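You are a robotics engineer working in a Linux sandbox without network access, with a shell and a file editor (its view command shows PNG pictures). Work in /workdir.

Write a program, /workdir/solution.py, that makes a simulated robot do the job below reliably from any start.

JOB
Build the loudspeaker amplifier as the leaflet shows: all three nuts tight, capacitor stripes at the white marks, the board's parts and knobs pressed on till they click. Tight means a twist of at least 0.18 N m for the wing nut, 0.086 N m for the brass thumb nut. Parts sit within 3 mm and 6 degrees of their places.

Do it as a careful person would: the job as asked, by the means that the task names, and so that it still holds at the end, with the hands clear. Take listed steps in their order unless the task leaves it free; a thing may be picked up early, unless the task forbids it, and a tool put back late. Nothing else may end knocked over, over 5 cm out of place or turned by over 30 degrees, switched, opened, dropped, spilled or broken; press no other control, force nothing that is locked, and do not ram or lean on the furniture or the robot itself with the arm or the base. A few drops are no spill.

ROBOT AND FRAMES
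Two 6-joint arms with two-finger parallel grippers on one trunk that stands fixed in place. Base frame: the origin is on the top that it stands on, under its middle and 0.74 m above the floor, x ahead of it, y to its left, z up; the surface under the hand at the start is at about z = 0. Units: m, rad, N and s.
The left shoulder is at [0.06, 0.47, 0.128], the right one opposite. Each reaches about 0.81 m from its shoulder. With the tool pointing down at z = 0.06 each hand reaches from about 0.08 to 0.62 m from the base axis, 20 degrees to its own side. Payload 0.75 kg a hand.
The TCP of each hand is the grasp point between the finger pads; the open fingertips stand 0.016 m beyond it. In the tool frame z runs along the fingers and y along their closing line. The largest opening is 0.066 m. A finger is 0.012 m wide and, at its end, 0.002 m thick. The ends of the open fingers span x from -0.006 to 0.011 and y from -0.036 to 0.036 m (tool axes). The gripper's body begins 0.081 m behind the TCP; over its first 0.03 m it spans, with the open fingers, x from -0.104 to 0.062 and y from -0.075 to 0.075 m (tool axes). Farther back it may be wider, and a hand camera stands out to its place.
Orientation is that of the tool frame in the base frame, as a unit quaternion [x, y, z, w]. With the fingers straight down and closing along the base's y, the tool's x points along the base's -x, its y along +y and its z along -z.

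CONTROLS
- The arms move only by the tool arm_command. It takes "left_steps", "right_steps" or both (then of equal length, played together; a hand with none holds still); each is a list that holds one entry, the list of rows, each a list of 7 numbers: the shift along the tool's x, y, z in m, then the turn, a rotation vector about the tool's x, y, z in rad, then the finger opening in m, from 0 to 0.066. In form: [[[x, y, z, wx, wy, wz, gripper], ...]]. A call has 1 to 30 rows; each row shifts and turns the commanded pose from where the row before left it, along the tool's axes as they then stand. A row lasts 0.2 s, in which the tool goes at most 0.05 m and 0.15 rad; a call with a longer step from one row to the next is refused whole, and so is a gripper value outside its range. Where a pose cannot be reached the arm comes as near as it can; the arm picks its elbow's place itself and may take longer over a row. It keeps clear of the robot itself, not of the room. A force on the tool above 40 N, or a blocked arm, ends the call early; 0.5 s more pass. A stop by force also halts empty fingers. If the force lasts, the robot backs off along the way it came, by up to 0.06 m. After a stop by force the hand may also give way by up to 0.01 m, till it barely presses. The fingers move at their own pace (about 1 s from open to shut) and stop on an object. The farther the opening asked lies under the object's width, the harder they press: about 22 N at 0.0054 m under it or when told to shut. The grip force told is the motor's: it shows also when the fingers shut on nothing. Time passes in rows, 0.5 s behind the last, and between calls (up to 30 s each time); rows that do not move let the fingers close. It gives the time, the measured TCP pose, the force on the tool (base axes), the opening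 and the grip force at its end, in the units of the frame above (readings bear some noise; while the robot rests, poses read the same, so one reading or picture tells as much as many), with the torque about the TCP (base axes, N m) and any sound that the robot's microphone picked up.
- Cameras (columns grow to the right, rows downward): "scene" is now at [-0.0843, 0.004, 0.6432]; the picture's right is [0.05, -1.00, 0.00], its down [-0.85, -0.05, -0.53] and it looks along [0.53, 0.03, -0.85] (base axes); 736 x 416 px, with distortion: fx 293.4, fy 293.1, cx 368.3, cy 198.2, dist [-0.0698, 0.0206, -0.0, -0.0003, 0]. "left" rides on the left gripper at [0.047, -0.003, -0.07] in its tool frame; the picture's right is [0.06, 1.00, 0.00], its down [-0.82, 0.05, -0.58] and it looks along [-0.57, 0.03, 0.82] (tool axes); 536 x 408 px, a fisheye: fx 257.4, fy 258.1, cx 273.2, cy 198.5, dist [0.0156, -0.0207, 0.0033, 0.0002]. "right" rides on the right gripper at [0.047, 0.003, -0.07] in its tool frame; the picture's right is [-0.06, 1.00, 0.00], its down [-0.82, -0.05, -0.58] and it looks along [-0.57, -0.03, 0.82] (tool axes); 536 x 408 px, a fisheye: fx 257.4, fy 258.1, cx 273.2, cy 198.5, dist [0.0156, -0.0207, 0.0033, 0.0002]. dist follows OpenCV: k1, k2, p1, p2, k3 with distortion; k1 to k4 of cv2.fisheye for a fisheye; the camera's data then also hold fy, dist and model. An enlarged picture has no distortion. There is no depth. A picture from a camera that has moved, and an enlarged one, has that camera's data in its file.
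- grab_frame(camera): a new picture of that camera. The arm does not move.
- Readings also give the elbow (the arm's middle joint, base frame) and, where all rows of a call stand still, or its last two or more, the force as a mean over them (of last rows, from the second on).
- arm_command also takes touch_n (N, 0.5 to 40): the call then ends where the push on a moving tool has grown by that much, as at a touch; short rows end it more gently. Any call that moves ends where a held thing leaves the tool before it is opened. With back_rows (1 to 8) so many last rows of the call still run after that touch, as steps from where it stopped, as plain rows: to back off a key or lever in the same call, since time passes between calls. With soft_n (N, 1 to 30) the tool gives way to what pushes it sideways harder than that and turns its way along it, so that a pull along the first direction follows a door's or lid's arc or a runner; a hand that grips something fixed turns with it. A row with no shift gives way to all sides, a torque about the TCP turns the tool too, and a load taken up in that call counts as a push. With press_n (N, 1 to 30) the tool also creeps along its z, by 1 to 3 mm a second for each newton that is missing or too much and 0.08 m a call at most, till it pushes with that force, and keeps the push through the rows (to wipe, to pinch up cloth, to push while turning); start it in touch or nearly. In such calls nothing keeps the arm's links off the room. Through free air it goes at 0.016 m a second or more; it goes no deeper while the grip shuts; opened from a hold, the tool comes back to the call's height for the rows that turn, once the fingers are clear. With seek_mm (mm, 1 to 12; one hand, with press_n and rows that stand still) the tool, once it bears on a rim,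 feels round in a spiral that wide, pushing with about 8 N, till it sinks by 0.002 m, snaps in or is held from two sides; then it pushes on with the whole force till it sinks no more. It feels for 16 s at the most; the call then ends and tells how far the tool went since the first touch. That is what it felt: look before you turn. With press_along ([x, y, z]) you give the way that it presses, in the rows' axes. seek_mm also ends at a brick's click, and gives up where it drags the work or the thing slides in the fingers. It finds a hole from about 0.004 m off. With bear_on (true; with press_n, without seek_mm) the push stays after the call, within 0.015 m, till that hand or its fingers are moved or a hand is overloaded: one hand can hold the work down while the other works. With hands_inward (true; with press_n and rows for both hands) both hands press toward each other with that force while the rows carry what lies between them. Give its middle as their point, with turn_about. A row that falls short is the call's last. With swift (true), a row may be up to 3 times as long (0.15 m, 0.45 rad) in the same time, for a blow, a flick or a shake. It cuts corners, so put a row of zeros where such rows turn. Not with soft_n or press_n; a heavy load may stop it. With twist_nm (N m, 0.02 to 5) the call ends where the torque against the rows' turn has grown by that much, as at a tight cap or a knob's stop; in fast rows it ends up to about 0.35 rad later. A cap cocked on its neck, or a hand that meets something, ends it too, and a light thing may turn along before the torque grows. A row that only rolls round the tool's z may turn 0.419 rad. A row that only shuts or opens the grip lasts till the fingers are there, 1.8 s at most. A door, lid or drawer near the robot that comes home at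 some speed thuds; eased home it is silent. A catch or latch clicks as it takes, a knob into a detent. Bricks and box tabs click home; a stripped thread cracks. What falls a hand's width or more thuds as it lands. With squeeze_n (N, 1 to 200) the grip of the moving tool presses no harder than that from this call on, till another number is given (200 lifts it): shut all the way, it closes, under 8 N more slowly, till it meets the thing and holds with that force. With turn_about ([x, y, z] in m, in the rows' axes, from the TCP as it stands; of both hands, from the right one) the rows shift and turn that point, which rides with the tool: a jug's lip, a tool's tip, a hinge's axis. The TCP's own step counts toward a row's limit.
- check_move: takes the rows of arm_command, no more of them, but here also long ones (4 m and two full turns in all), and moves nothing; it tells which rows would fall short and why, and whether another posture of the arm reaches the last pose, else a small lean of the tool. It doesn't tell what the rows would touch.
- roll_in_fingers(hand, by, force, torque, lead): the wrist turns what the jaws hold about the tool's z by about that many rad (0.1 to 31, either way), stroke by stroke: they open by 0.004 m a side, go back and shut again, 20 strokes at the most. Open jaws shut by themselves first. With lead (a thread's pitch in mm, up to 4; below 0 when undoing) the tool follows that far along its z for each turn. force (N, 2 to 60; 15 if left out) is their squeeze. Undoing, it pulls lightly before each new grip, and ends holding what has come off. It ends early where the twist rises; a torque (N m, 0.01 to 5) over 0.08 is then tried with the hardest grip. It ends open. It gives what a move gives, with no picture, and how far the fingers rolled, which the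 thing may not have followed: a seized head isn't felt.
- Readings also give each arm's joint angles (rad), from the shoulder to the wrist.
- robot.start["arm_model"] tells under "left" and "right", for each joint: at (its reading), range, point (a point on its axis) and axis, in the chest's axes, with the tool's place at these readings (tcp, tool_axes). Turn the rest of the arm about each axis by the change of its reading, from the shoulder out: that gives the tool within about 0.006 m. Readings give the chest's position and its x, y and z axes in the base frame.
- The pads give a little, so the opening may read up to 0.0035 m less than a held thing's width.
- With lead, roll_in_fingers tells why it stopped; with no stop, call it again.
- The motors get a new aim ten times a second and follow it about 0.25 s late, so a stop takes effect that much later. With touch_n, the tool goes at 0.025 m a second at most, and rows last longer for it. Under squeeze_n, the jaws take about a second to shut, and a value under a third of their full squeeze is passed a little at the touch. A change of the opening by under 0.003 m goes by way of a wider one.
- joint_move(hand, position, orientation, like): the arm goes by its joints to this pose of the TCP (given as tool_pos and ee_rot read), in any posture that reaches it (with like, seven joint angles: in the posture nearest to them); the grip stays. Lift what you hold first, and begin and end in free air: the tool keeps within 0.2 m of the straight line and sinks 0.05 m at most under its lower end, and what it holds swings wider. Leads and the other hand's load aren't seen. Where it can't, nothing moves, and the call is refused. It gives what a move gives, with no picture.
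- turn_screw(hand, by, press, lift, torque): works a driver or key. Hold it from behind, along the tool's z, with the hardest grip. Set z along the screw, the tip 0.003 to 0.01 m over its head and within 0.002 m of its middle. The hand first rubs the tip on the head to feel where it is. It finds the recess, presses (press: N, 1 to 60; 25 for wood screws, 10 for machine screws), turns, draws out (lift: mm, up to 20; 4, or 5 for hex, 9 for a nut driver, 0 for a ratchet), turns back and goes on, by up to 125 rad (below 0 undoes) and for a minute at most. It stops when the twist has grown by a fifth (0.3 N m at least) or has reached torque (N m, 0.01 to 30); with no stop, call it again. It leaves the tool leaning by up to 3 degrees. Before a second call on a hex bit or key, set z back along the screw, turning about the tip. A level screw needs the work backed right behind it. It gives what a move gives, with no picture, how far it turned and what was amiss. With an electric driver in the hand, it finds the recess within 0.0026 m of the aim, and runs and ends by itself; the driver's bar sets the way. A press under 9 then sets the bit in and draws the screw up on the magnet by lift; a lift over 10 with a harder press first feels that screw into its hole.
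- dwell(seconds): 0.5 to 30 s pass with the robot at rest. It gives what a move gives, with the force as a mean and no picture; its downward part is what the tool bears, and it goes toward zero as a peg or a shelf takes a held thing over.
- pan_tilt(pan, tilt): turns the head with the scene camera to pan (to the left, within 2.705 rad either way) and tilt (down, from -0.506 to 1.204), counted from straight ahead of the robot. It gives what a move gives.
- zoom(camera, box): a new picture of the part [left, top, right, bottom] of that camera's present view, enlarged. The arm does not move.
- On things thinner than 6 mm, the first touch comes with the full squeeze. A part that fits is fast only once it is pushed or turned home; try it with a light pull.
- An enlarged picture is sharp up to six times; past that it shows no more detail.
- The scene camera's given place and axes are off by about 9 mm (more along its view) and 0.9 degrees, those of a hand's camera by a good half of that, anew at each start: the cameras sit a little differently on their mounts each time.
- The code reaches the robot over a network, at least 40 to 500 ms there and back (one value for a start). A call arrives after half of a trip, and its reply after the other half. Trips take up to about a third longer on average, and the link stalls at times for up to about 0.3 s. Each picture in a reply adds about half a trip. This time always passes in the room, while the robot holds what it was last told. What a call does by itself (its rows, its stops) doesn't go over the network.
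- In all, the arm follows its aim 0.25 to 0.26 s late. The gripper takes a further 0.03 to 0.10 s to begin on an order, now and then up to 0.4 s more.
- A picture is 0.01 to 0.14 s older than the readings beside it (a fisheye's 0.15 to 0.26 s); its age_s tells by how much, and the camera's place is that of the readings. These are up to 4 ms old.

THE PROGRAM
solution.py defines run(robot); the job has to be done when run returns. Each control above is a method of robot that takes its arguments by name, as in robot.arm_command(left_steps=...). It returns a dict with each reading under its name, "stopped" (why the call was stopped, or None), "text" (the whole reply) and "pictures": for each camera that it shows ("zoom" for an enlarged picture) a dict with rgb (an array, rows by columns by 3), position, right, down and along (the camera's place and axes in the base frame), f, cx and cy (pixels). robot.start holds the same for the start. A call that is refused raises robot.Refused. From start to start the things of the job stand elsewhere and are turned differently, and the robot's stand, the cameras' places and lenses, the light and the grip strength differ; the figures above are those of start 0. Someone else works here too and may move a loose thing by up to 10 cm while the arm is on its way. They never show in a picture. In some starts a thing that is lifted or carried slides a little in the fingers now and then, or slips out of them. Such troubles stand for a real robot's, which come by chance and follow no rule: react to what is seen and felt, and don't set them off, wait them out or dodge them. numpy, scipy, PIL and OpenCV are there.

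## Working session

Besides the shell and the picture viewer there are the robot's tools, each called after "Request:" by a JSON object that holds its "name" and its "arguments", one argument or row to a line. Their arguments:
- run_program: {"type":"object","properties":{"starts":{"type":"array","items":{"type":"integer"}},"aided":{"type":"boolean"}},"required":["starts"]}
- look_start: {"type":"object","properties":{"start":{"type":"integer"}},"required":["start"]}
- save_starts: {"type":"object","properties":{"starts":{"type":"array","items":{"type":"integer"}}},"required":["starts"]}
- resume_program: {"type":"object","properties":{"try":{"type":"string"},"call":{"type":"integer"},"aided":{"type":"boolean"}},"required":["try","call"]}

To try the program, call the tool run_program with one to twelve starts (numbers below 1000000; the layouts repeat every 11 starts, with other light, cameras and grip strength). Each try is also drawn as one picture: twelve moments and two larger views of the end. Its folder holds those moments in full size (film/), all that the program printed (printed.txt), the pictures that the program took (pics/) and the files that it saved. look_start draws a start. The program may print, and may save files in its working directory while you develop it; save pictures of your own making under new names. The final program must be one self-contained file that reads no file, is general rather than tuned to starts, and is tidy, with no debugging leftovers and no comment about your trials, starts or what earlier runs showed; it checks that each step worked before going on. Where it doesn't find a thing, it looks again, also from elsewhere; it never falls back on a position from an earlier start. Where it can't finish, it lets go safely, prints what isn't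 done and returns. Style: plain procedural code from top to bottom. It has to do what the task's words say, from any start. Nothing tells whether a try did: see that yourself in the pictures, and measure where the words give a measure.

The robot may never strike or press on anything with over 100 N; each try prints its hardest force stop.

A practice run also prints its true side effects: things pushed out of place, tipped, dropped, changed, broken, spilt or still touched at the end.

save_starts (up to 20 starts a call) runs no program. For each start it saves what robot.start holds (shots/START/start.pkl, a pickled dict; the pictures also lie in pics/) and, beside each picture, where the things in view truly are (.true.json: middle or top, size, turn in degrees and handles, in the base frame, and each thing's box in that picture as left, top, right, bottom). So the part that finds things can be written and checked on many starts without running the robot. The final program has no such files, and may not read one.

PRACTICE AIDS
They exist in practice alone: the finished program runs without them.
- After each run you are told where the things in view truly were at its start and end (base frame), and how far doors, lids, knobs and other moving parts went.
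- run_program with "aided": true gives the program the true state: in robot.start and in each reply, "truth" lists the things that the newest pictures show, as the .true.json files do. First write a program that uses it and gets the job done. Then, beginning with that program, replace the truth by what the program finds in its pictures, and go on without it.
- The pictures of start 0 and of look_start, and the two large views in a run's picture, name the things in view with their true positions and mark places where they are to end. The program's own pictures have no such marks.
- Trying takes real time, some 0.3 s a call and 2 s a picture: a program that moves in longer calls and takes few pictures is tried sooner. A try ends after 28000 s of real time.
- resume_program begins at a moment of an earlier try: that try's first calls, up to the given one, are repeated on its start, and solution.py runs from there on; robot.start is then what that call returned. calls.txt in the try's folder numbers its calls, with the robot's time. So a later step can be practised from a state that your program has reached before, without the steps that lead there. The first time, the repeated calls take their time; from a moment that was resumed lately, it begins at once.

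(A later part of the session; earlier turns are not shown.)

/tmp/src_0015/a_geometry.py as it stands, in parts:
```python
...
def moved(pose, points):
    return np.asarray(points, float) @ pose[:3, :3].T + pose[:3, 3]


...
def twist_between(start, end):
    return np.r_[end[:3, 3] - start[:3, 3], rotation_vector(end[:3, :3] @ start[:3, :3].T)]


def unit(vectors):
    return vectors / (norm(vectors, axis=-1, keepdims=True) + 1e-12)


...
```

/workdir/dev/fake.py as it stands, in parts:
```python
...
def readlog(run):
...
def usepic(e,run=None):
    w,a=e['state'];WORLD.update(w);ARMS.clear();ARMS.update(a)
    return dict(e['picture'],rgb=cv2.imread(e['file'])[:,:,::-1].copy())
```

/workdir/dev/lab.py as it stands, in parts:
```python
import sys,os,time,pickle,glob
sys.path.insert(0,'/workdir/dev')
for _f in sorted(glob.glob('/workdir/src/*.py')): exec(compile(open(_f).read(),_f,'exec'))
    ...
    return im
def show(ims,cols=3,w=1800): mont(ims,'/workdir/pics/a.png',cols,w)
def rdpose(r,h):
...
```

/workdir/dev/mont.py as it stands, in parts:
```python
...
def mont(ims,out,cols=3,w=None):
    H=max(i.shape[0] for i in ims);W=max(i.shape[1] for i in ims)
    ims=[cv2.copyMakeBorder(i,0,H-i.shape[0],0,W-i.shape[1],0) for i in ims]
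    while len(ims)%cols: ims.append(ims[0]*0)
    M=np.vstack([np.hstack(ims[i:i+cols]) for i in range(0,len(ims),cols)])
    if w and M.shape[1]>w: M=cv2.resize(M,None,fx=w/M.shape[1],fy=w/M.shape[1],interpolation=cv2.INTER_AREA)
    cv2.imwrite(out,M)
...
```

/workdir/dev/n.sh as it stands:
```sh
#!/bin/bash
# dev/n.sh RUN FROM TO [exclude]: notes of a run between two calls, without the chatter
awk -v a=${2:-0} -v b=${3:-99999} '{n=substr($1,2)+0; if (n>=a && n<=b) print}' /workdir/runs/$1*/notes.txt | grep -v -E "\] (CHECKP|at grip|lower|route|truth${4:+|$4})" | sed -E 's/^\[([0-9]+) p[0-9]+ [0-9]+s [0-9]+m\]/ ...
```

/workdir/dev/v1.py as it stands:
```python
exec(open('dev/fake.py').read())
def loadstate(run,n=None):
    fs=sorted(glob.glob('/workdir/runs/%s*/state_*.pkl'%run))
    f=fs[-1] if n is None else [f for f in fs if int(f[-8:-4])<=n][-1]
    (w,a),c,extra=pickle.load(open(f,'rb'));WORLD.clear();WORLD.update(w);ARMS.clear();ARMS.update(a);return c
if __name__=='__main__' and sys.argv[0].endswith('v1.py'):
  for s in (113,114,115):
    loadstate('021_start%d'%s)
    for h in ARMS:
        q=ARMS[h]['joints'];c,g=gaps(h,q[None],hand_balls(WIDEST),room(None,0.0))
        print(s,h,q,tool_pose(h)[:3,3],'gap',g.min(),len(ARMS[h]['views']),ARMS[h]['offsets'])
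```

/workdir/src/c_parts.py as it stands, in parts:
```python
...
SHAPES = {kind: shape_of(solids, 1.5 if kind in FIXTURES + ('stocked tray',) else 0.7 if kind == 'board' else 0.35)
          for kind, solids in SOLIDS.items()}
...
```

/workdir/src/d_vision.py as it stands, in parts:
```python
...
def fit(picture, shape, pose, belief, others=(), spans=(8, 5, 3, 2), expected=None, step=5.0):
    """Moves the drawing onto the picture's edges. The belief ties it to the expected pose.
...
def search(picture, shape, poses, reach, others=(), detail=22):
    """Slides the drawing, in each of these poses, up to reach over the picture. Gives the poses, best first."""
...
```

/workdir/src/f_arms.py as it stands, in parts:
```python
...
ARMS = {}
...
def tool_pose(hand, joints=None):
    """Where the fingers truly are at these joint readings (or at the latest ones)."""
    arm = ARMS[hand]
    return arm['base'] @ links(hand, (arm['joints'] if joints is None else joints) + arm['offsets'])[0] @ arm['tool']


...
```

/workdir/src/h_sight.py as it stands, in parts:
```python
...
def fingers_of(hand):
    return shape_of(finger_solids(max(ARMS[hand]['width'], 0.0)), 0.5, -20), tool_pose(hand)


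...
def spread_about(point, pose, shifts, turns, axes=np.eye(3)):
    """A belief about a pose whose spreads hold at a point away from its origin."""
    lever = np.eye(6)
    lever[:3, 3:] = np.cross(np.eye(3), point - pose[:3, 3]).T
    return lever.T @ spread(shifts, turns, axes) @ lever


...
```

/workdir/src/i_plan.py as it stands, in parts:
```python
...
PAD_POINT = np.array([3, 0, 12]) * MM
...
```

```bash
cd /workdir && cat > dev/fv.py <<'E'
import sys,glob,cv2,numpy as np
sys.path.insert(0,'/workdir/dev');from mont import mont
# fv.py cols width  START:a-b[:pattern] ...   (latest run of that start)
cols,width=int(sys.argv[1]),int(sys.argv[2]);ims=[]
for spec in sys.argv[3:]:
    s,rng,*pat=spec.split(':');a,b=(rng.split('-')*2)[:2]
    d=sorted(glob.glob('/workdir/runs/*_start%s'%s))[-1]
    for f in sorted(glob.glob(d+'/fits/*.jpg')):
        n=int(f.split('/')[-1][:4])
        if int(a)<=n<=int(b) and (not pat or any(p in f.split('/')[-1] for p in pat[0].split(','))):
            im=cv2.imread(f);g=min(2.2,150/max(np.percentile(im,75),1));im=np.clip(im*max(g,1),0,255).astype('u1')
            cv2.putText(im,s,(4,im.shape[0]-8),0,0.8,(0,255,255),2);ims.append(im)
print(len(ims));mont(ims,'/workdir/pics/a.png',cols,width)
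E
python3 dev/fv.py 5 1700 116:503:look 119:374:look 119:464:look 120:421:look 110:473:look 112:300-440:look_spacer | tail -1; grep -h "SEATED spacer 0.453" runs/021_start118/notes.txt | cut -c1-20;  python3 dev/fv.py 5 1700 116:503:look 119:374:look 119:464:look 120:421:look 110:473:look 118:455-470:look,sought,sunk 116:464-466
```

```text
15
[454 p115 770s 29m] 
7
```

View /workdir/pics/a.png

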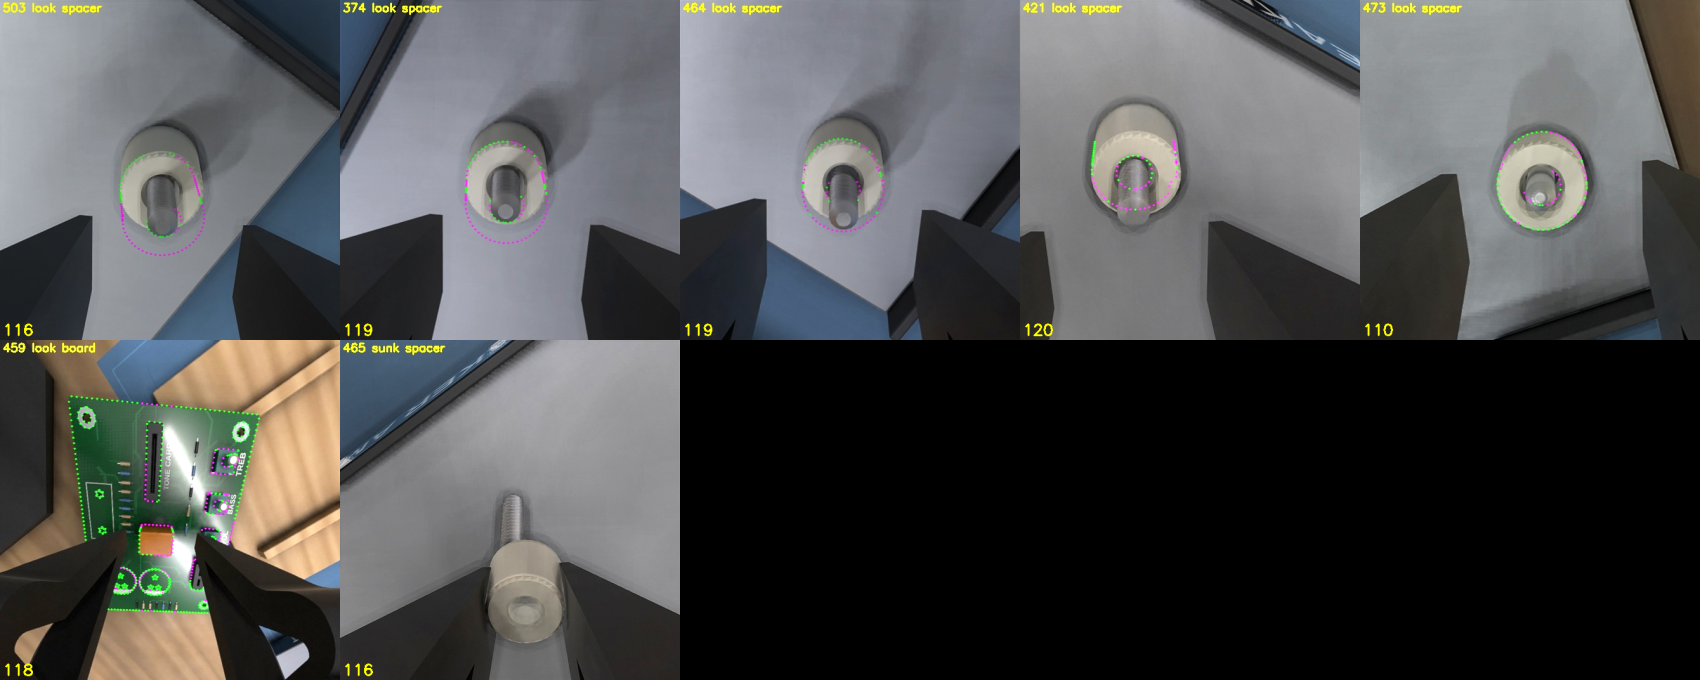

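```bash
cd /workdir && cat > dev/seq.sh <<'E'
#!/bin/bash
# dev/seq.sh RUN KIND STARTS... : one line per seat move of a kind
run=$1; kind=$2; shift; shift
for s in "$@"; do grep -hE "MOVE|offered|sunk|sought|SEATED|pressed|FUMBLE|TROUBLE|SOUND|\] turn " runs/${run}_start$s/notes.txt | grep -v "\] truth" | awk -v k="MOVE $kind" '/MOVE /{on=index($0,k)>0} on' | sed -E 's/^\[([0-9]+) p[0-9]+ [0-9]+s [0-9]+m\]/\1/; s/  +/ /g; s/\[ /[/g; s/ \]/]/g; s/(True|False) \[.*/\1/; s/^([0-9]+) MOVE [a-z ]+ (l|r)[a-z]+ [0-9.e-]+ (seat|rest) \[[^]]*\] lean ([0-9]+).*/@'$s':\1 \2 \3 \4/; s/^[0-9]+ offered \[([^ ]+ [^ ]+ [^ ]+).*/off \1/; s/^[0-9]+ (sunk|sought|pressed|FUMBLE|TROUBLE)/\1/; s/^[0-9]+ SEATED [a-z ]+/S /; s/^[0-9]+ SOUND.*heard: ([a-z]+).*/\1/; /SOUND/d; s/^[0-9]+ turn .*/t/; s/(\.[0-9])[0-9]([] ])/\1\2/g; s/ -?[0-9.e-]+ (True|False)$/ \1/' | tr '\n' '|' | sed -E 's/\|?@/\n/g; s/t\|(t\|)+/T\&/g; s/True/Y/g; s/False/n/g' | cut -c1-${W:-230}; done; echo
E
chmod +x dev/seq.sh; dev/seq.sh 021 "thumb" 110 111 112 117 118 119 120 | grep -v "rest [0-9]*$"; dev/seq.sh 021 "wing" 110 111 112 116 117 118 119 120| grep -v "rest [0-9]*$"
```

```text
110:578 r seat 0|off 0.5 0.0 11.46|sunk [-0.8 -1.0 9.2]|sought [-0.5 -6.9 5.1]|S 0.0308 [0.8 2.1 -18.9] n|TROUBLE thumb nut the thumb nut has not stayed on its seat
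110:630 r seat 0|off -0.1 -0.0 11.04|sunk [-0.0 -0.7 9.0]|sought [1.9 -0.4 3.8]|S 0.344 [-0.9 -0.7 4.0] n|T&S 0.435 [-0.5 -0.7 0.7] Y
110:743 r rest 90|TROUBLE thumb nut the thumb nut is not where it was
110:777 l rest 50|TROUBLE thumb nut the thumb nut is not where it was|TROUBLE thumb nut the thumb nut is not to be found
110:939 r rest 90|TROUBLE thumb nut the thumb nut is not where it was|TROUBLE thumb nut the thumb nut is not to be found|

111:473 r seat 0|TROUBLE thumb nut the thumb nut is not where it was
111:500 r seat 0|off 0.0 -0.3 10.07|sunk [-0.6 -0.5 6.0]|S 0.395 [0.5 0.5 2.9] n|T&S 0.426 [-0.1 0.0 1.3] Y
111:602 l seat 0|off -1.6 0.9 9.97|sunk [-0.8 0.9 9.3]|sought [0.2 0.8 3.0]|S 0.254 [-0.2 0.1 3.5] n|T&S 0.448 [-0.4 0.8 0.3] Y|

112:469 r seat 0|off -0.2 -0.0 10.59|sunk [-0.2 0.6 5.5]|S 0.308 [-0.3 -0.5 2.6] n|T&S 0.433 [-0.5 -0.6 1.4] Y
112:633 l seat 0|off 0.5 0.0 10.74|sunk [-0.4 -1.1 5.4]|S 0.0027 [-0.9 1.2 8.2] n|TROUBLE thumb nut the thumb nut has not stayed on its seat|TROUBLE thumb nut no hand gets at the thumb nut|TROUBLE thumb nut no hand gets at the thu

117:471 r seat 0|off 0.0 -0.2 10.62|sunk [-1.1 -0.4 4.9]|S 0.339 [0.8 0.0 3.1] n|T&S 0.455 [0.2 0.3 0.6] Y
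117:575 r seat 0|off 0.3 -0.6 11.39|sunk [-1.6 -0.0 3.8]|S 0.302 [0.6 0.2 4.6] n|T&S 0.406 [0.1 0.1 -0.4] Y|

118:480 r seat 0|off 0.2 -0.6 12.05|sunk [-0.1 0.1 3.9]|S 0.225 [0.5 0.6 2.9] n|T&S 0.313 [0.1 0.3 1.2] Y
118:602 l seat 0|off 0.2 0.1 11.94|sunk [-0.1 -1.1 7.9]|sought [1.3 1.1 2.8]|S 0.284 [-0.5 0.8 3.8] n|T&S 0.315 [-0.5 0.8 -0.3] Y|

119:753 l seat 0|off -0.2 0.2 11.27|sunk [-0.7 -1.2 8.8]|sought [0.7 1.1 3.4]|S 0.282 [-0.2 -0.4 4.3] n|T&S 0.468 [-0.3 0.3 -1.4] Y
119:858 l seat 0|off -0.0 0.0 10.99|sunk [0.4 0.9 3.7]|S 0.327 [-0.5 0.5 4.6] n|T&S 0.412 [-0.6 0.5 -0.7] Y|

120:690 r seat 0|off -0.3 -1.2 9.65|sunk [-0.8 -1.1 8.9]|sought [-1.6 1.1 3.5]|S 0.328 [0.7 0.0 4.9] n|T&S 0.417 [0.0 -0.1 -1.3] Y
120:818 l seat 0|off 0.1 0.0 10.99|sunk [0.7 -0.8 4.6]|S 0.292 [-0.1 -0.0 1.7] n|T&S 0.3 [0.4 -0.5 0.3] Y|


110:160 r seat 0|off 0.2 0.5 13.38|sunk [-0.1 -1.0 8.0]|S 0.528 [-0.0 -0.2 5.3] n|T&S 0.335 [-2.2 -0.9 -4.1] Y|

111:176 l seat 0|off 0.4 -0.1 13.03|sunk [0.6 -0.1 7.3]|S 0.534 [-0.1 -0.7 6.1] n|T&S 0.371 [-0.2 0.3 -0.1] Y|

112:161 r seat 0|off 0.1 0.0 13.89|sunk [0.7 -0.2 9.3]|sought [-1.1 0.9 2.2]|S 0.459 [-0.0 -0.4 5.1] n|T&S 0.3 [-0.3 0.1 -1.0] Y|

116:161 r seat 0|off -0.0 0.1 13.33|sunk [-1.1 1.1 11.5]|sought [0.4 0.5 6.2]|S 0.419 [-0.4 -0.9 5.3] n|T&S 0.406 [-0.5 0.1 -0.4] Y|

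117:179 l seat 0|off 0.5 0.1 13.75|sunk [-0.5 1.1 11.7]|sought [0.4 -0.7 7.]|S 0.4 [-0.0 -0.3 5.2] n|T&S 0.293 [0.4 2.7 0.3] Y|

118:184 l seat 0|off -0.2 0.5 12.55|sunk [0.3 -0.3 7.9]|S 0.511 [0.0 -0.8 5.3] n|T&S 0.402 [0.1 1.2 -0.1] Y|

119:206 l seat 0|off 0.3 -0.4 14.29|sunk [0.7 0.7 8.6]|sought [4.9 -1.0 1.3]|S 0.561 [0.1 -0.7 6.8] n|T&S 0.298 [-1.5 1.0 -0.8] Y|

120:185 l seat 0|off -0.1 0.2 13.27|sunk [0.2 -0.6 8.6]|sought [-0. 0.9 3.1]|S 0.542 [-0.0 -0.4 5.7] n|T&S 0.539 [-0.1 0.0 1.1] Y|
```

```bash
cd /workdir && dev/n.sh 021_start110 578 606 "sink" ; dev/n.sh 021_start112 633 661 "sink"; grep -h "truth offered thumb\|SEATED thumb" runs/021_start112/notes.txt | tail -2 | cut -c1-330; python3 dev/fv.py 6 1800 110:585-606 112:640-661 | tail -1
```

```text
578 look board 0.514 0.827 [1.07 -0.74 0.9 -1.37 0.23 -0.68]
578 SEATED board 0.514 [1.04 -0.26 -1.35] -0.0388 True [('green amplif', [0.425, -0.005, 0.031], [0.02, 0.042], -1.0, 0)]
578 MOVE thumb nut right 0.000209 seat [0.36 -0.04 0.02] lean 0 w 0.016 None
581 look thumb nut 0.509 1 [0.02 0.14 -0.32 -25.91 -5.82 74.63]
586 shut 14.9 16 [-0.96 0.69 0.05 10.01 2.47 -8.97]
588 in hand thumb nut 0.295 232 [-1.55 -0.03 -0.06 -0.5 0.38 -0.11] True
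588 in hand thumb nut 0.466 236 [-1.1 0.06 -1.22 -7.23 -14.78 -0.71] True
590 in hand thumb nut 0.353 237 [-0.01 -0.01 -0. -0.56 -0.09 0.04] False
590 in hand thumb nut 0.365 239 [0. 0.02 0.16 -3.61 14.98 0.81] False
591 seat board 0.757 0.832 545 [1.27 -1.02 0.54 0.86 -2.01 -1.49]
595 offered [0.58 0.09 11.46 -2.89 -2.24 -4.74]
597 sunk [-0.81 -1.04 9.27]
599 sought [-0.56 -6.99 5.16]
605 seat board 0.674 0.745 473 [0.24 0.02 0.65 1.4 4.32 0.63]
606 look thumb nut 0.0308 1 [-1.46 8.69 0.15 0.59 -0.34 -105.62]
606 SEATED thumb nut 0.0308 [0.83 2.18 -18.9 ] -0.000218 False [('brass thumb ', [0.362, -0.034, 0.03], [0.019, 0.042], -175.0, 90), ('brass thumb ', 
606 TROUBLE thumb nut the thumb nut has not stayed on its seat
633 look thumb nut 0.297 1 [-0.24 -1.13 0.11 -10.65 -3.73 -80.58]
633 MOVE thumb nut left 0.000164 seat [0.41 0.04 0.02] lean 0 w 0.016 None
636 look thumb nut 0.353 1 [-0.1 -0.69 0.19 6.53 3.1 -76.04]
642 shut 15.1 16 [0.71 -0.2 -1.45 -6.17 0.98 0.28]
644 in hand thumb nut 0.286 241 [0.11 0.04 -0. 0.08 1.18 0.21] False
644 in hand thumb nut 0.305 225 [-1.61 0. 2.15 3.11 -45.29 3.16] False
646 in hand thumb nut 0.244 240 [0.07 0.06 -0.02 0.42 0.17 0.36] True
646 in hand thumb nut 0.36 219 [-1.92 0.03 2.84 -0.62 -20.86 1.04] True
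647 seat board 0.453 0.764 226 [-0.62 -0.16 1.13 -6.69 1.72 -0.7 ]
653 offered [0.59 0.09 10.74 -1.02 -7.92 -1.86]
655 sunk [-0.44 -1.13 5.42]
660 seat board 0.317 0.568 348 [0.58 0.01 1.16 -3.56 2.49 0.32]
661 look thumb nut 0.0027 1 [-4.05 0.82 0.01 1.84 -0.69 104.68]
661 SEATED thumb nut 0.0027 [-0.93 1.28 8.22] -0.000214 False [('brass thumb ', [0.284, -0.05, 0.029], [0.022, 0.035], 17.0, 0), ('brass thumb ', [0.5
661 TROUBLE thumb nut the thumb nut has not stayed on its seat
[654 p144 1137s 50m] truth offered thumb nut [('brass thumb ', [0.284, -0.05, 0.029], [0.022, 0.035], 17.0, 0), ('brass thumb ', [0.416, 0.041, 0.044], [0.037, 0.051], -23.0, 2)]
[661 p146 1150s 50m] SEATED thumb nut 0.0027 [-0.93  1.28  8.22] -0.000214 False [('brass thumb ', [0.284, -0.05, 0.029], [0.022, 0.035], 17.0, 0), ('brass thumb ', [0.501, 0.012, 0.008], [-0.001, 0.017], -29.0, 90)]
14
```

View /workdir/pics/a.png

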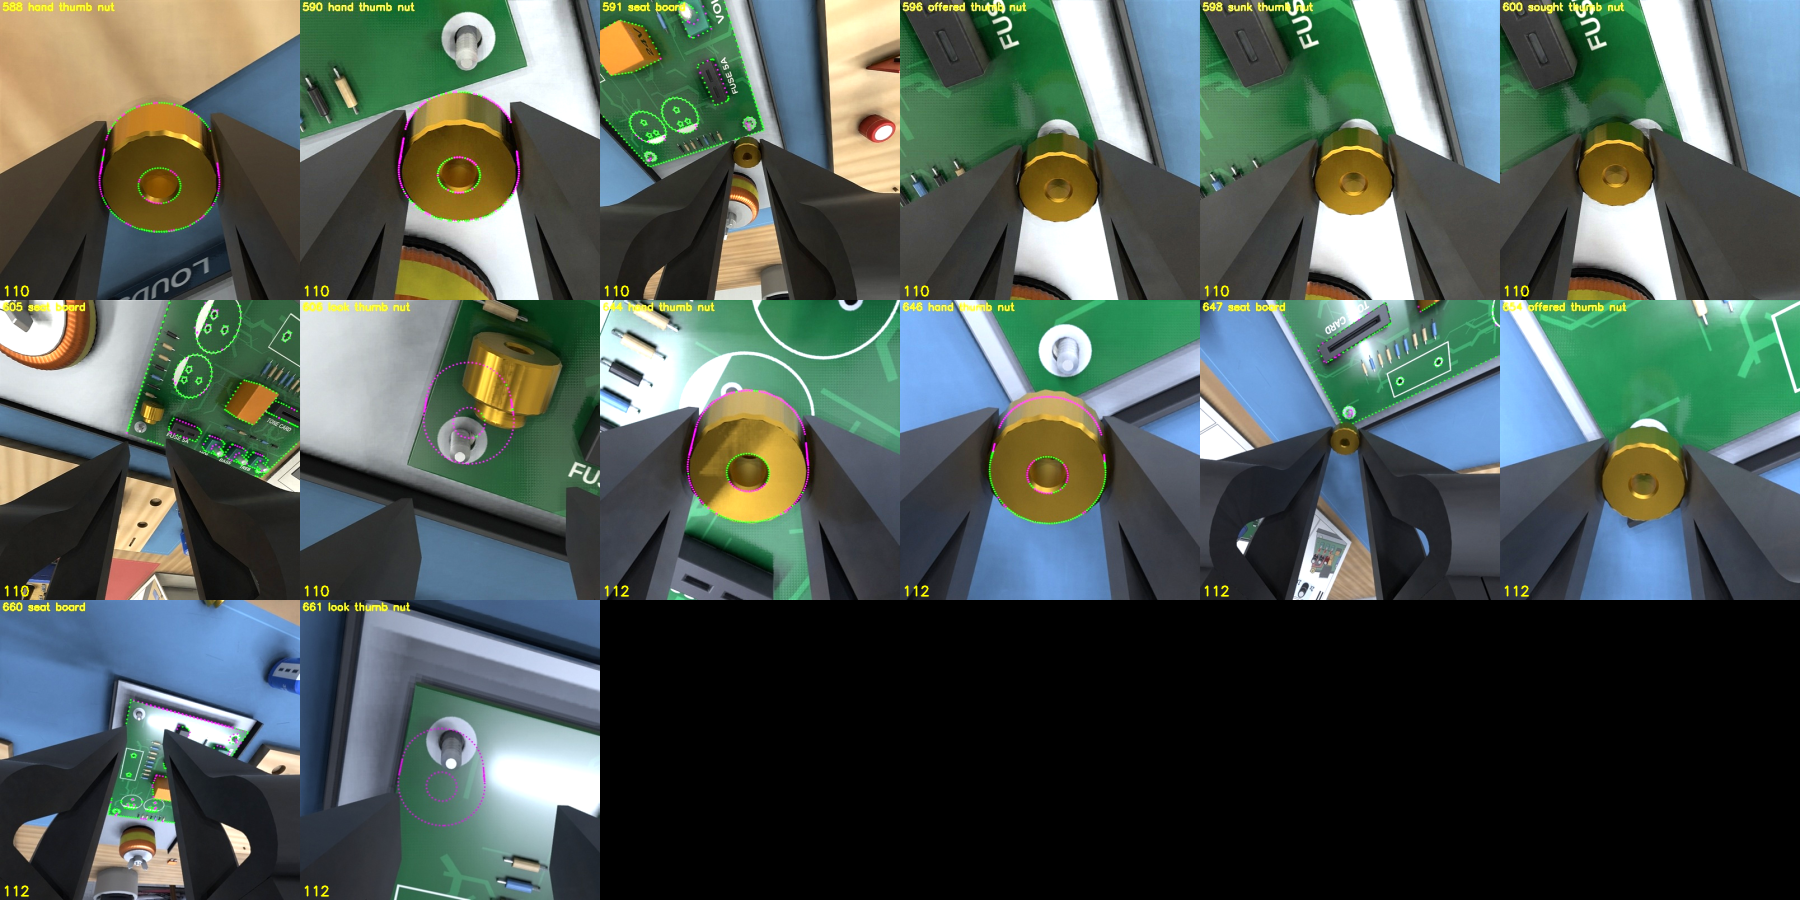

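```bash
cd /workdir && for k in capac sink card "red kn" "black kn"; do dev/seq.sh 021 "$k" 110 111 112 117 118 119 120 | grep -v "rest [0-9]*$" | grep -v "^$" | sed 's/pressed /p/g; s/ False//g' | cut -c1-190; echo; done; W=260 dev/seq.sh 021 fuse 110 111 112 117 118 119 120 | sed 's/pressed /p/g; s/ False//g'| grep -v "^$" | awk -F: '{c[$1]++; if (c[$1]<6) print}'
```

```text
110:1076 r seat 0|off -0.2 0.2 8.01|snap|sunk [-0.6 0.9 0.6]
110:1119 l rest 45|TROUBLE capacitor the capacitor is not where it was
110:1161 r seat 35
110:1188 l seat 0|off 0.4 -0.0 9.01|sunk [0.3 -0.2 4.7]|pn|snap|pY|
111:711 r seat 0|off 0.5 -0.4 7.24|sunk [0.3 0.5 2.8]|pn|snap|pn
111:740 r seat 0|off -0.3 0.5 9.3|sunk [0.3 0.7 1.5]|pn|snap|pn|
112:992 r seat 0|off -0.2 1.2 10.82|sunk [0.2 1.8 5.4]|pn|snap|pY
112:1022 r seat 10|off 0.2 -0.1 9.69|sunk [0.5 2.2 5.7]|pn|snap|pY|
117:682 l seat 35|TROUBLE capacitor the capacitor is not where it was
117:724 r seat 35|off 0.3 -0.3 8.1|sunk [-0.6 -0.0 5.7]|pn|snap|pY
117:756 l seat 35
117:760 r seat 45
117:763 l seat 35
117:766 r seat 45
117:769 l seat 35
117:772 r seat 45
117:775 l seat 35
117:778 r seat 45
117:781 l seat 35
117:787 l seat 35|off 0.7 1.5 9.31|sunk [0.4 0.7 3.9]|pn|snap|pY|
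118:707 r seat 5|off -1. -1.7 8.27|sunk [0.3 -0.0 2.4]|pn|snap|pn
118:781 l seat 0|off 0.1 0.3 8.3|sunk [-0.1 -0.4 3.9]|pn|snap|pY|
119:960 l seat 15
119:962 l seat 15|off -0.2 0.0 8.62|sunk [0.3 0.3 4.6]|pn|snap|pY
119:1007 l seat 0|off -0.2 0.3 9.28|sunk [-0.0 0.2 4.4]|pn|snap|pY|
120:922 r seat 5|off -0.0 -0.6 7.93|sunk [0.1 -0.2 4.7]|pn|snap|pY
120:949 r seat 10|off -0.0 -0.0 7.38|sunk [-0.2 0.4 4.4]|pn|snap|pY|

110:1235 r seat 35|off -0.2 0.2 8.73|sunk [-0.1 -1.4 3.9]|pn|snap|pY|
111:770 r seat 35|off 0.5 0.1 8.52|sunk [-0.1 -0.1 1.1]|snap|pn|
112:1048 r seat 35|off 0.0 -0.2 7.98|sunk [-0.9 -0.4 3.3]|snap|pn|
117:837 r seat 30|off -0.3 -0.3 8.47|sunk [-0.3 -1.7 2.5]|snap|pn|
118:808 r seat 35|off 0.2 0.0 7.28|sunk [-0.7 -0.3 2.5]|snap|pn|
119:1033 l seat 35|off 0.3 -0.5 8.22|sunk [0.0 0.1 1.2]|snap|pn|
120:997 l seat 35|off -0.0 -0.6 8.|sunk [0.3 0.1 0.5]|snap|pn|

110:1264 r seat 20|off -0.0 -0.2 9.51|sunk [-0.2 -1.0 2.2]|pn|snap|pn|
111:795 r seat 0|off 0.4 -0.4 8.69|sunk [1.0 -0.7 4.5]|pn|snap|pY|
112:1072 r seat 5|off -0.1 0.4 6.58|sunk [0.2 0.2 2.6]|pn|snap|pn|
117:865 r seat 0|off 0.0 0.3 7.28|sunk [1.2 -0.6 4.0]|pn|snap|pY|
118:833 r seat 0|off -0.2 0.1 7.69|sunk [0.5 0.3 3.9]|pn|snap|pn|
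119:1056 r seat 5|off -0.0 -0.4 9.08|sunk [0.5 -0.9 3.8]|pn|snap|pY|
120:1022 r seat 0|off 0.0 0.3 9.58|sunk [0.8 -0.3 4.4]|pn|snap|pY|

110:1319 r seat 0|off 0.1 0.1 10.55|sunk [0.8 0.0 5.1]|snap|pn|
112:1173 r seat 0|off -0.0 0.0 11.38|sunk [0.0 -0.3 4.7]|snap|pn|
117:967 r seat 0|off 0.5 -0.7 11.32|sunk [-0.2 -0.6 6.]|snap|pn|
119:1162 l seat 10|off -0.4 0.1 12.99|sunk [0.0 0.2 5.3]|snap|pn|

110:1345 r seat 5|off 0.3 0.3 9.96|sunk [0.8 0.1 7.3]|snap|pn
110:1371 r seat 10|off 0.2 -0.3 10.38|sunk [0.7 -0.3 8.8]|snap|pn|
112:1198 r seat 0|off -0.4 -0.4 12.34|sunk [-0.3 -0.1 7.0]|snap|pn
112:1221 r seat 10|off 0.3 0.5 11.49|sunk [0.0 -0.1 6.1]|snap|pn|
117:993 r seat 0|off 0.2 -0.6 13.03|sunk [-0.1 -0.5 4.8]|snap|pn
117:1019 r seat 0|off 0.6 -0.2 11.42|sunk [-0.4 -0.7 4.2]|snap|pn|
119:1186 r seat 0|off -0.4 -0.0 11.|sunk [0.8 -0.5 5.8]|snap|pn
119:1212 r seat 5|off 0.2 0.4 10.62|sunk [0.1 -0.7 4.3]|snap|pn|

110:1289 r seat 35|off -0.2 -0.1 8.77|sunk [-0.1 -1.3 4.5]|pn|snap|pY|
111:822 l rest 100
111:843 r rest 50|off 0.2 0.0 9.4|sunk [1.5 -2.2 4.9]|sought [-2.4 5.0 -3.4]|TROUBLE fuse the fuse does not rest as it was set down
111:895 r rest 40|off 0.0 0.3 8.07|sunk [0.5 -2.8 6.7]|sought [-0.1 1.0 2.]
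111:924 r seat 0|off -0.0 0.2 9.64|sunk [-0.0 0.8 0.9]|pn|pn|pn|FUMBLE
111:955 r seat 0|off -0.0 0.6 7.38|sunk [1.4 -0.1 0.5]|pn|pn|pn|FUMBLE
112:1098 r rest 90
112:1119 r rest 45|off 0.3 0.0 5.86|sunk [-1.1 0.0 2.2]
112:1147 r seat 0|off 0.1 -0.1 8.43|sunk [0.5 -0.0 3.0]|pn|snap|pY|
117:895 r rest 90
117:904 r rest 93
117:914 r rest 45|off -0.2 0.7 9.83|sunk [0.4 -1.1 1.1]
117:941 r seat 0|off 0.1 0.2 8.81|sunk [-1.4 1. 4.3]|pn|snap|pY|
118:859 r rest 90
118:878 r rest 35|off 0.4 0.0 9.52|sunk [0.2 -0.1 1.1]
118:905 r seat 10
118:917 r seat 15|off -1.1 -1.7 7.38|sunk [0.9 -0.4 3.7]|pn|pn|pn|FUMBLE
118:937 r seat 15|off 0.2 -0.4 6.8|sunk [0.6 0.3 3.6]|pn|pn|pn|FUMBLE
119:1082 l rest 85
119:1102 r rest 50|off -0.5 0. 8.85|sunk [0.3 -0.9 5.5]|sought [-5.1 -1.5 -0.4]
119:1133 r seat 15|off 0.4 0.4 9.16|sunk [-1.2 0.4 3.3]|pn|snap|pY|
120:1049 r rest 45|off -0.2 0.1 9.56|sunk [-0.2 -0.5 2.1]
120:1072 r seat 0|off 0.4 0.2 7.05|sunk [-1.3 1.0 1.6]|pn|pn|pn|FUMBLE
120:1099 r seat 2|off -0.2 -0.7 8.65|sunk [-1.3 0.2 1.7]|pn|pn|pn|FUMBLE
120:1119 r rest 3|off 0.3 -0.3 8.2|sunk [0.4 -0.0 1.7]
120:1135 r seat 0
```

```bash
cd /workdir && grep -h "\] pressed\|in hand fuse\|look fuse\|shut" runs/021_start120/notes.txt | awk '{n=substr($1,2)+0} n>=1066 && n<=1098' | sed -E 's/ p[0-9]+ [0-9]+s [0-9]+m//; s/  +/ /g' | cut -c1-120; grep -h "truth" runs/021_start120/notes.txt | awk '{n=substr($1,2)+0} n>=1066 && n<=1098' | cut -c1-140; python3 dev/fv.py 6 1800 120:1072-1097:look,hand,offered,pressed 118:905-935:look,offered,pressed | tail -1
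```

```text
[1072] look fuse 0.25 1 [-0.1 -0.93 -0.23 4.05 4.74 0.5 ]
[1074] look fuse 0.706 1 [ 0.5 -0.18 -0.07 -6.55 -33.93 2.52]
[1079] shut 18 18.8 [-0.98 0.48 -0.99 -1.17 3.92 0.45]
[1081] in hand fuse 0.381 217 [ -0.56 0.1 0.09 -0.63 -10.91 0.36] False
[1081] in hand fuse 0.429 219 [-1.62 0.12 1.88 2.53 11.39 5.19] False
[1083] in hand fuse 0.45 218 [-0.55 0.07 0.1 -3.94 -9.22 2.04] True
[1083] in hand fuse 0.666 213 [-2.33 -0.05 3.44 1.86 52.69 7.52] True
[1092] pressed 6 False [-1.11 1.27 -3.99]
[1094] pressed 9 False [-1.27 1.42 -4.19]
[1096] pressed 13 False [-1.59 1.64 -4.28]
[1066 p374 1593s 65m] truth offered fuse [('orange blade', [0.365, -0.234, 0.025], [0.015, 0.034], -90.0, 1)]
[1090 p380 1621s 66m] truth offered fuse [('orange blade', [0.264, 0.031, 0.045], [0.036, 0.054], -74.0, 2)]
[1093 p381 1625s 67m] truth pressed fuse [('orange blade', [0.264, 0.032, 0.034], [0.025, 0.043], -75.0, 2)]
[1095 p382 1628s 67m] truth pressed fuse [('orange blade', [0.264, 0.032, 0.034], [0.025, 0.043], -75.0, 2)]
[1097 p383 1631s 67m] truth pressed fuse [('orange blade', [0.264, 0.032, 0.034], [0.025, 0.043], -75.0, 2)]
14
```

View /workdir/pics/a.png

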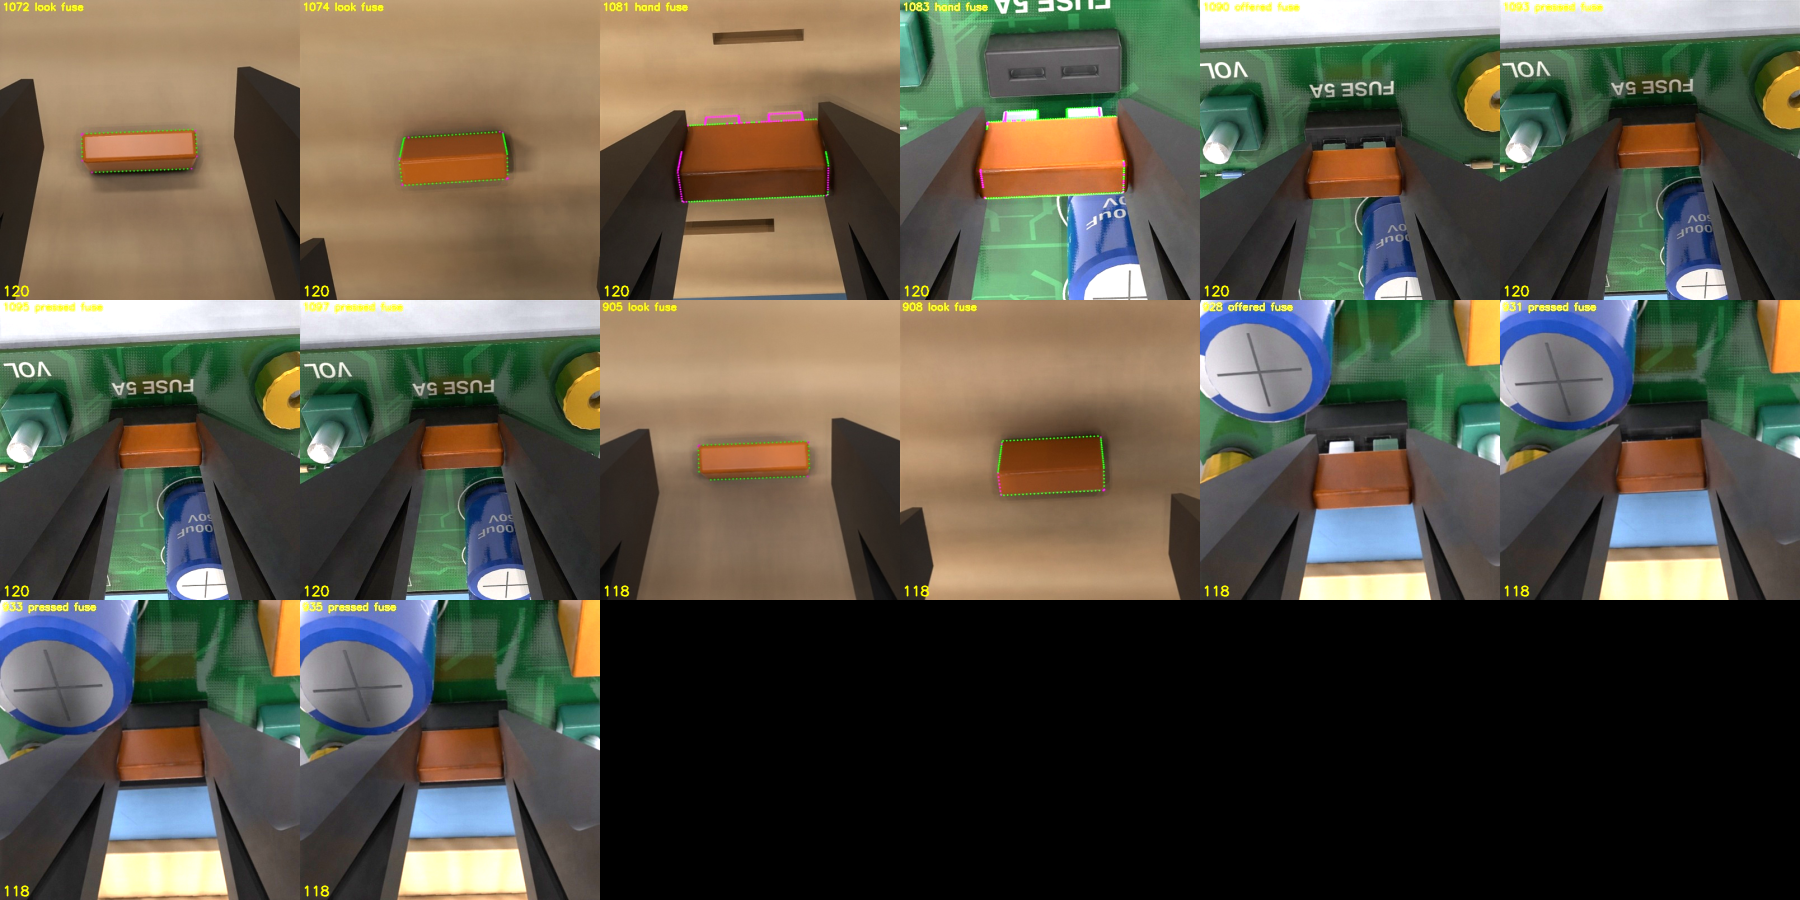

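```bash
cd /workdir
cat > dev/ih.py <<'E'
exec(open('dev/v1.py').read())
import re
def events(run,starts,pattern):
    """(start, note line, picture entry) for notes that match and follow a picture"""
    for s in starts:
        L=readlog('%s_start%d'%(run,s));P={e['n']:e for e in L if e['what']=='picture'};seen=set()
        for line in open(glob.glob('/workdir/runs/%s_start%d/notes.txt'%(run,s))[0]):
            n=int(line[1:].split()[0])
            if re.search(pattern,line) and n in P and n not in seen: seen.add(n);yield s,line,P[n]
S21=[110,111,112,116,117,118,119,120]
def dump(name,run,starts,pattern):
    out=[]
    for s,line,e in events(run,starts,pattern): out.append((s,line,e))
    pickle.dump(out,open('/tmp/%s.pkl'%name,'wb'));print(name,len(out))
if sys.argv[0].endswith('ih.py'):
    dump('inhand','021',S21,r'\] in hand');dump('looks','021',S21,r'\] look ');dump('seats','021',S21,r'\] seat ');dump('seated','021',S21,r'\] SEATED ')
E
python3 dev/ih.py; cat > dev/ih2.py <<'E'
exec(open('dev/ih.py').read())
E=pickle.load(open('/tmp/inhand.pkl','rb'));R={};last=None
for s,line,e in E:
    pic=usepic(e);h=e['tag'];held=ARMS[h]['held'];kind=held['kind'];shape=SHAPES[kind]
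    key=(s,kind,tuple(held['last'][:3,3].round(5)))
    if last is None or key!=last[0]: last=(key,held['taken']);k=0
    else: k+=1
    tool=tool_pose(h);pose=tool@last[1];pads=moved(tool,PAD_POINT);pic['gain']=1.4*pic['gain'];fingers=[fingers_of(h)]
    loose=spread_about(pads,pose,(4,0.3,4),(1,3,4),tool)
    f=fit(pic,shape,pose,loose,fingers,(14,10,7,5,3,2))
    c=moved(pose,shape['centre']);d=moved(f['pose'],shape['centre'])-c;w=unit(c-pic['pose'][:3,3]);v=tool[:3,1];u=np.cross(v,w)
    R.setdefault(kind,[]).append((s,e['n'],k,f['score'],d@u*1000,d@v*1000,d@w*1000,np.degrees(twist_between(pose,f['pose'])[3:]@v),np.degrees(np.arccos(abs(last[1][2,2]))),h=='left'))
pickle.dump(R,open('/tmp/R.pkl','wb'))
for kind,r in R.items():
    r=np.array(r);m=np.median(r[:,3:8],0);sd=1.48*np.median(abs(r[:,3:8]-m),0)
    print('%-12s n%3d score,u,v,w,pitch'%(kind,len(r)),m.round(2),sd.round(2))
r=np.array(sum([x for k,x in R.items() if k not in('board','pad')],[]))
for s in S21: print(s,[np.median(r[(r[:,0]==s)&(r[:,9]==l)][:,4:7],0).round(1) if ((r[:,0]==s)&(r[:,9]==l)).any() else 0 for l in (0,1)])
E
OMP_NUM_THREADS=1 python3 dev/ih2.py | sed 's/array//g'
```

```text
inhand 526
looks 484
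seats 409
seated 157
pad          n 16 score,u,v,w,pitch [ 0.86 -0.21  0.05 -0.91  0.23] [0.02 0.34 0.02 0.59 0.13]
transformer  n 17 score,u,v,w,pitch [ 0.53 -0.03 -0.02 -0.22  0.48] [0.13 0.43 0.07 0.62 0.25]
disc         n 16 score,u,v,w,pitch [ 0.51  0.01  0.05 -0.47  0.19] [0.07 0.41 0.04 0.61 0.66]
wing nut     n 26 score,u,v,w,pitch [ 0.32 -0.23  0.07  0.1   1.17] [0.07 0.47 0.1  0.79 1.7 ]
spacer       n174 score,u,v,w,pitch [ 0.32  0.25  0.01  0.7  -0.78] [0.09 0.52 0.06 2.17 0.75]
board        n 14 score,u,v,w,pitch [ 0.5  -0.53 -0.02 -0.31  0.05] [0.04 0.55 0.04 0.14 0.16]
thumb nut    n 34 score,u,v,w,pitch [ 0.37 -0.22  0.05 -0.31  0.85] [0.09 0.44 0.07 0.72 1.63]
capacitor    n 40 score,u,v,w,pitch [ 0.52 -0.16  0.04 -0.36  0.16] [0.07 0.51 0.04 0.33 0.2 ]
sink         n 20 score,u,v,w,pitch [ 0.57 -0.09 -0.01 -0.16 -0.18] [0.14 0.28 0.07 0.51 0.43]
card         n 14 score,u,v,w,pitch [ 0.49 -0.58  0.   -0.57 -0.25] [0.11 0.9  0.02 0.94 0.39]
fuse         n131 score,u,v,w,pitch [ 0.33 -0.27 -0.09  2.    0.71] [0.15 0.48 0.26 2.94 2.51]
red knob     n  8 score,u,v,w,pitch [ 0.4  -0.3  -0.    0.16 -0.04] [0.09 1.01 0.06 0.37 0.4 ]
black knob   n 16 score,u,v,w,pitch [ 0.47 -0.59 -0.02  0.08 -0.  ] [0.07 0.68 0.1  0.73 0.48]
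110 [([-0.5,  0. , -0.2]), ([-0. ,  0. , -0.6])]
111 [([-0.3, -0.1,  0.7]), ([-0.2,  0. , -0.4])]
112 [([ 0.1,  0. , -0.1]), ([ 0.2,  0.1, -0.1])]
116 [([-0. ,  0.1,  0.4]), ([ 0.3, -0. ,  1. ])]
117 [([-0. , -0. , -0.2]), ([-0.1,  0.1,  0.1])]
118 [([-0.1, -0. ,  0.4]), ([-0.3,  0.1, -0.7])]
119 [([ 0.1, -0. , -0.3]), ([-0.6,  0.1, -0.3])]
120 [([-0.2, -0. ,  2.3]), ([ 0.1,  0.1, -0.5])]
```

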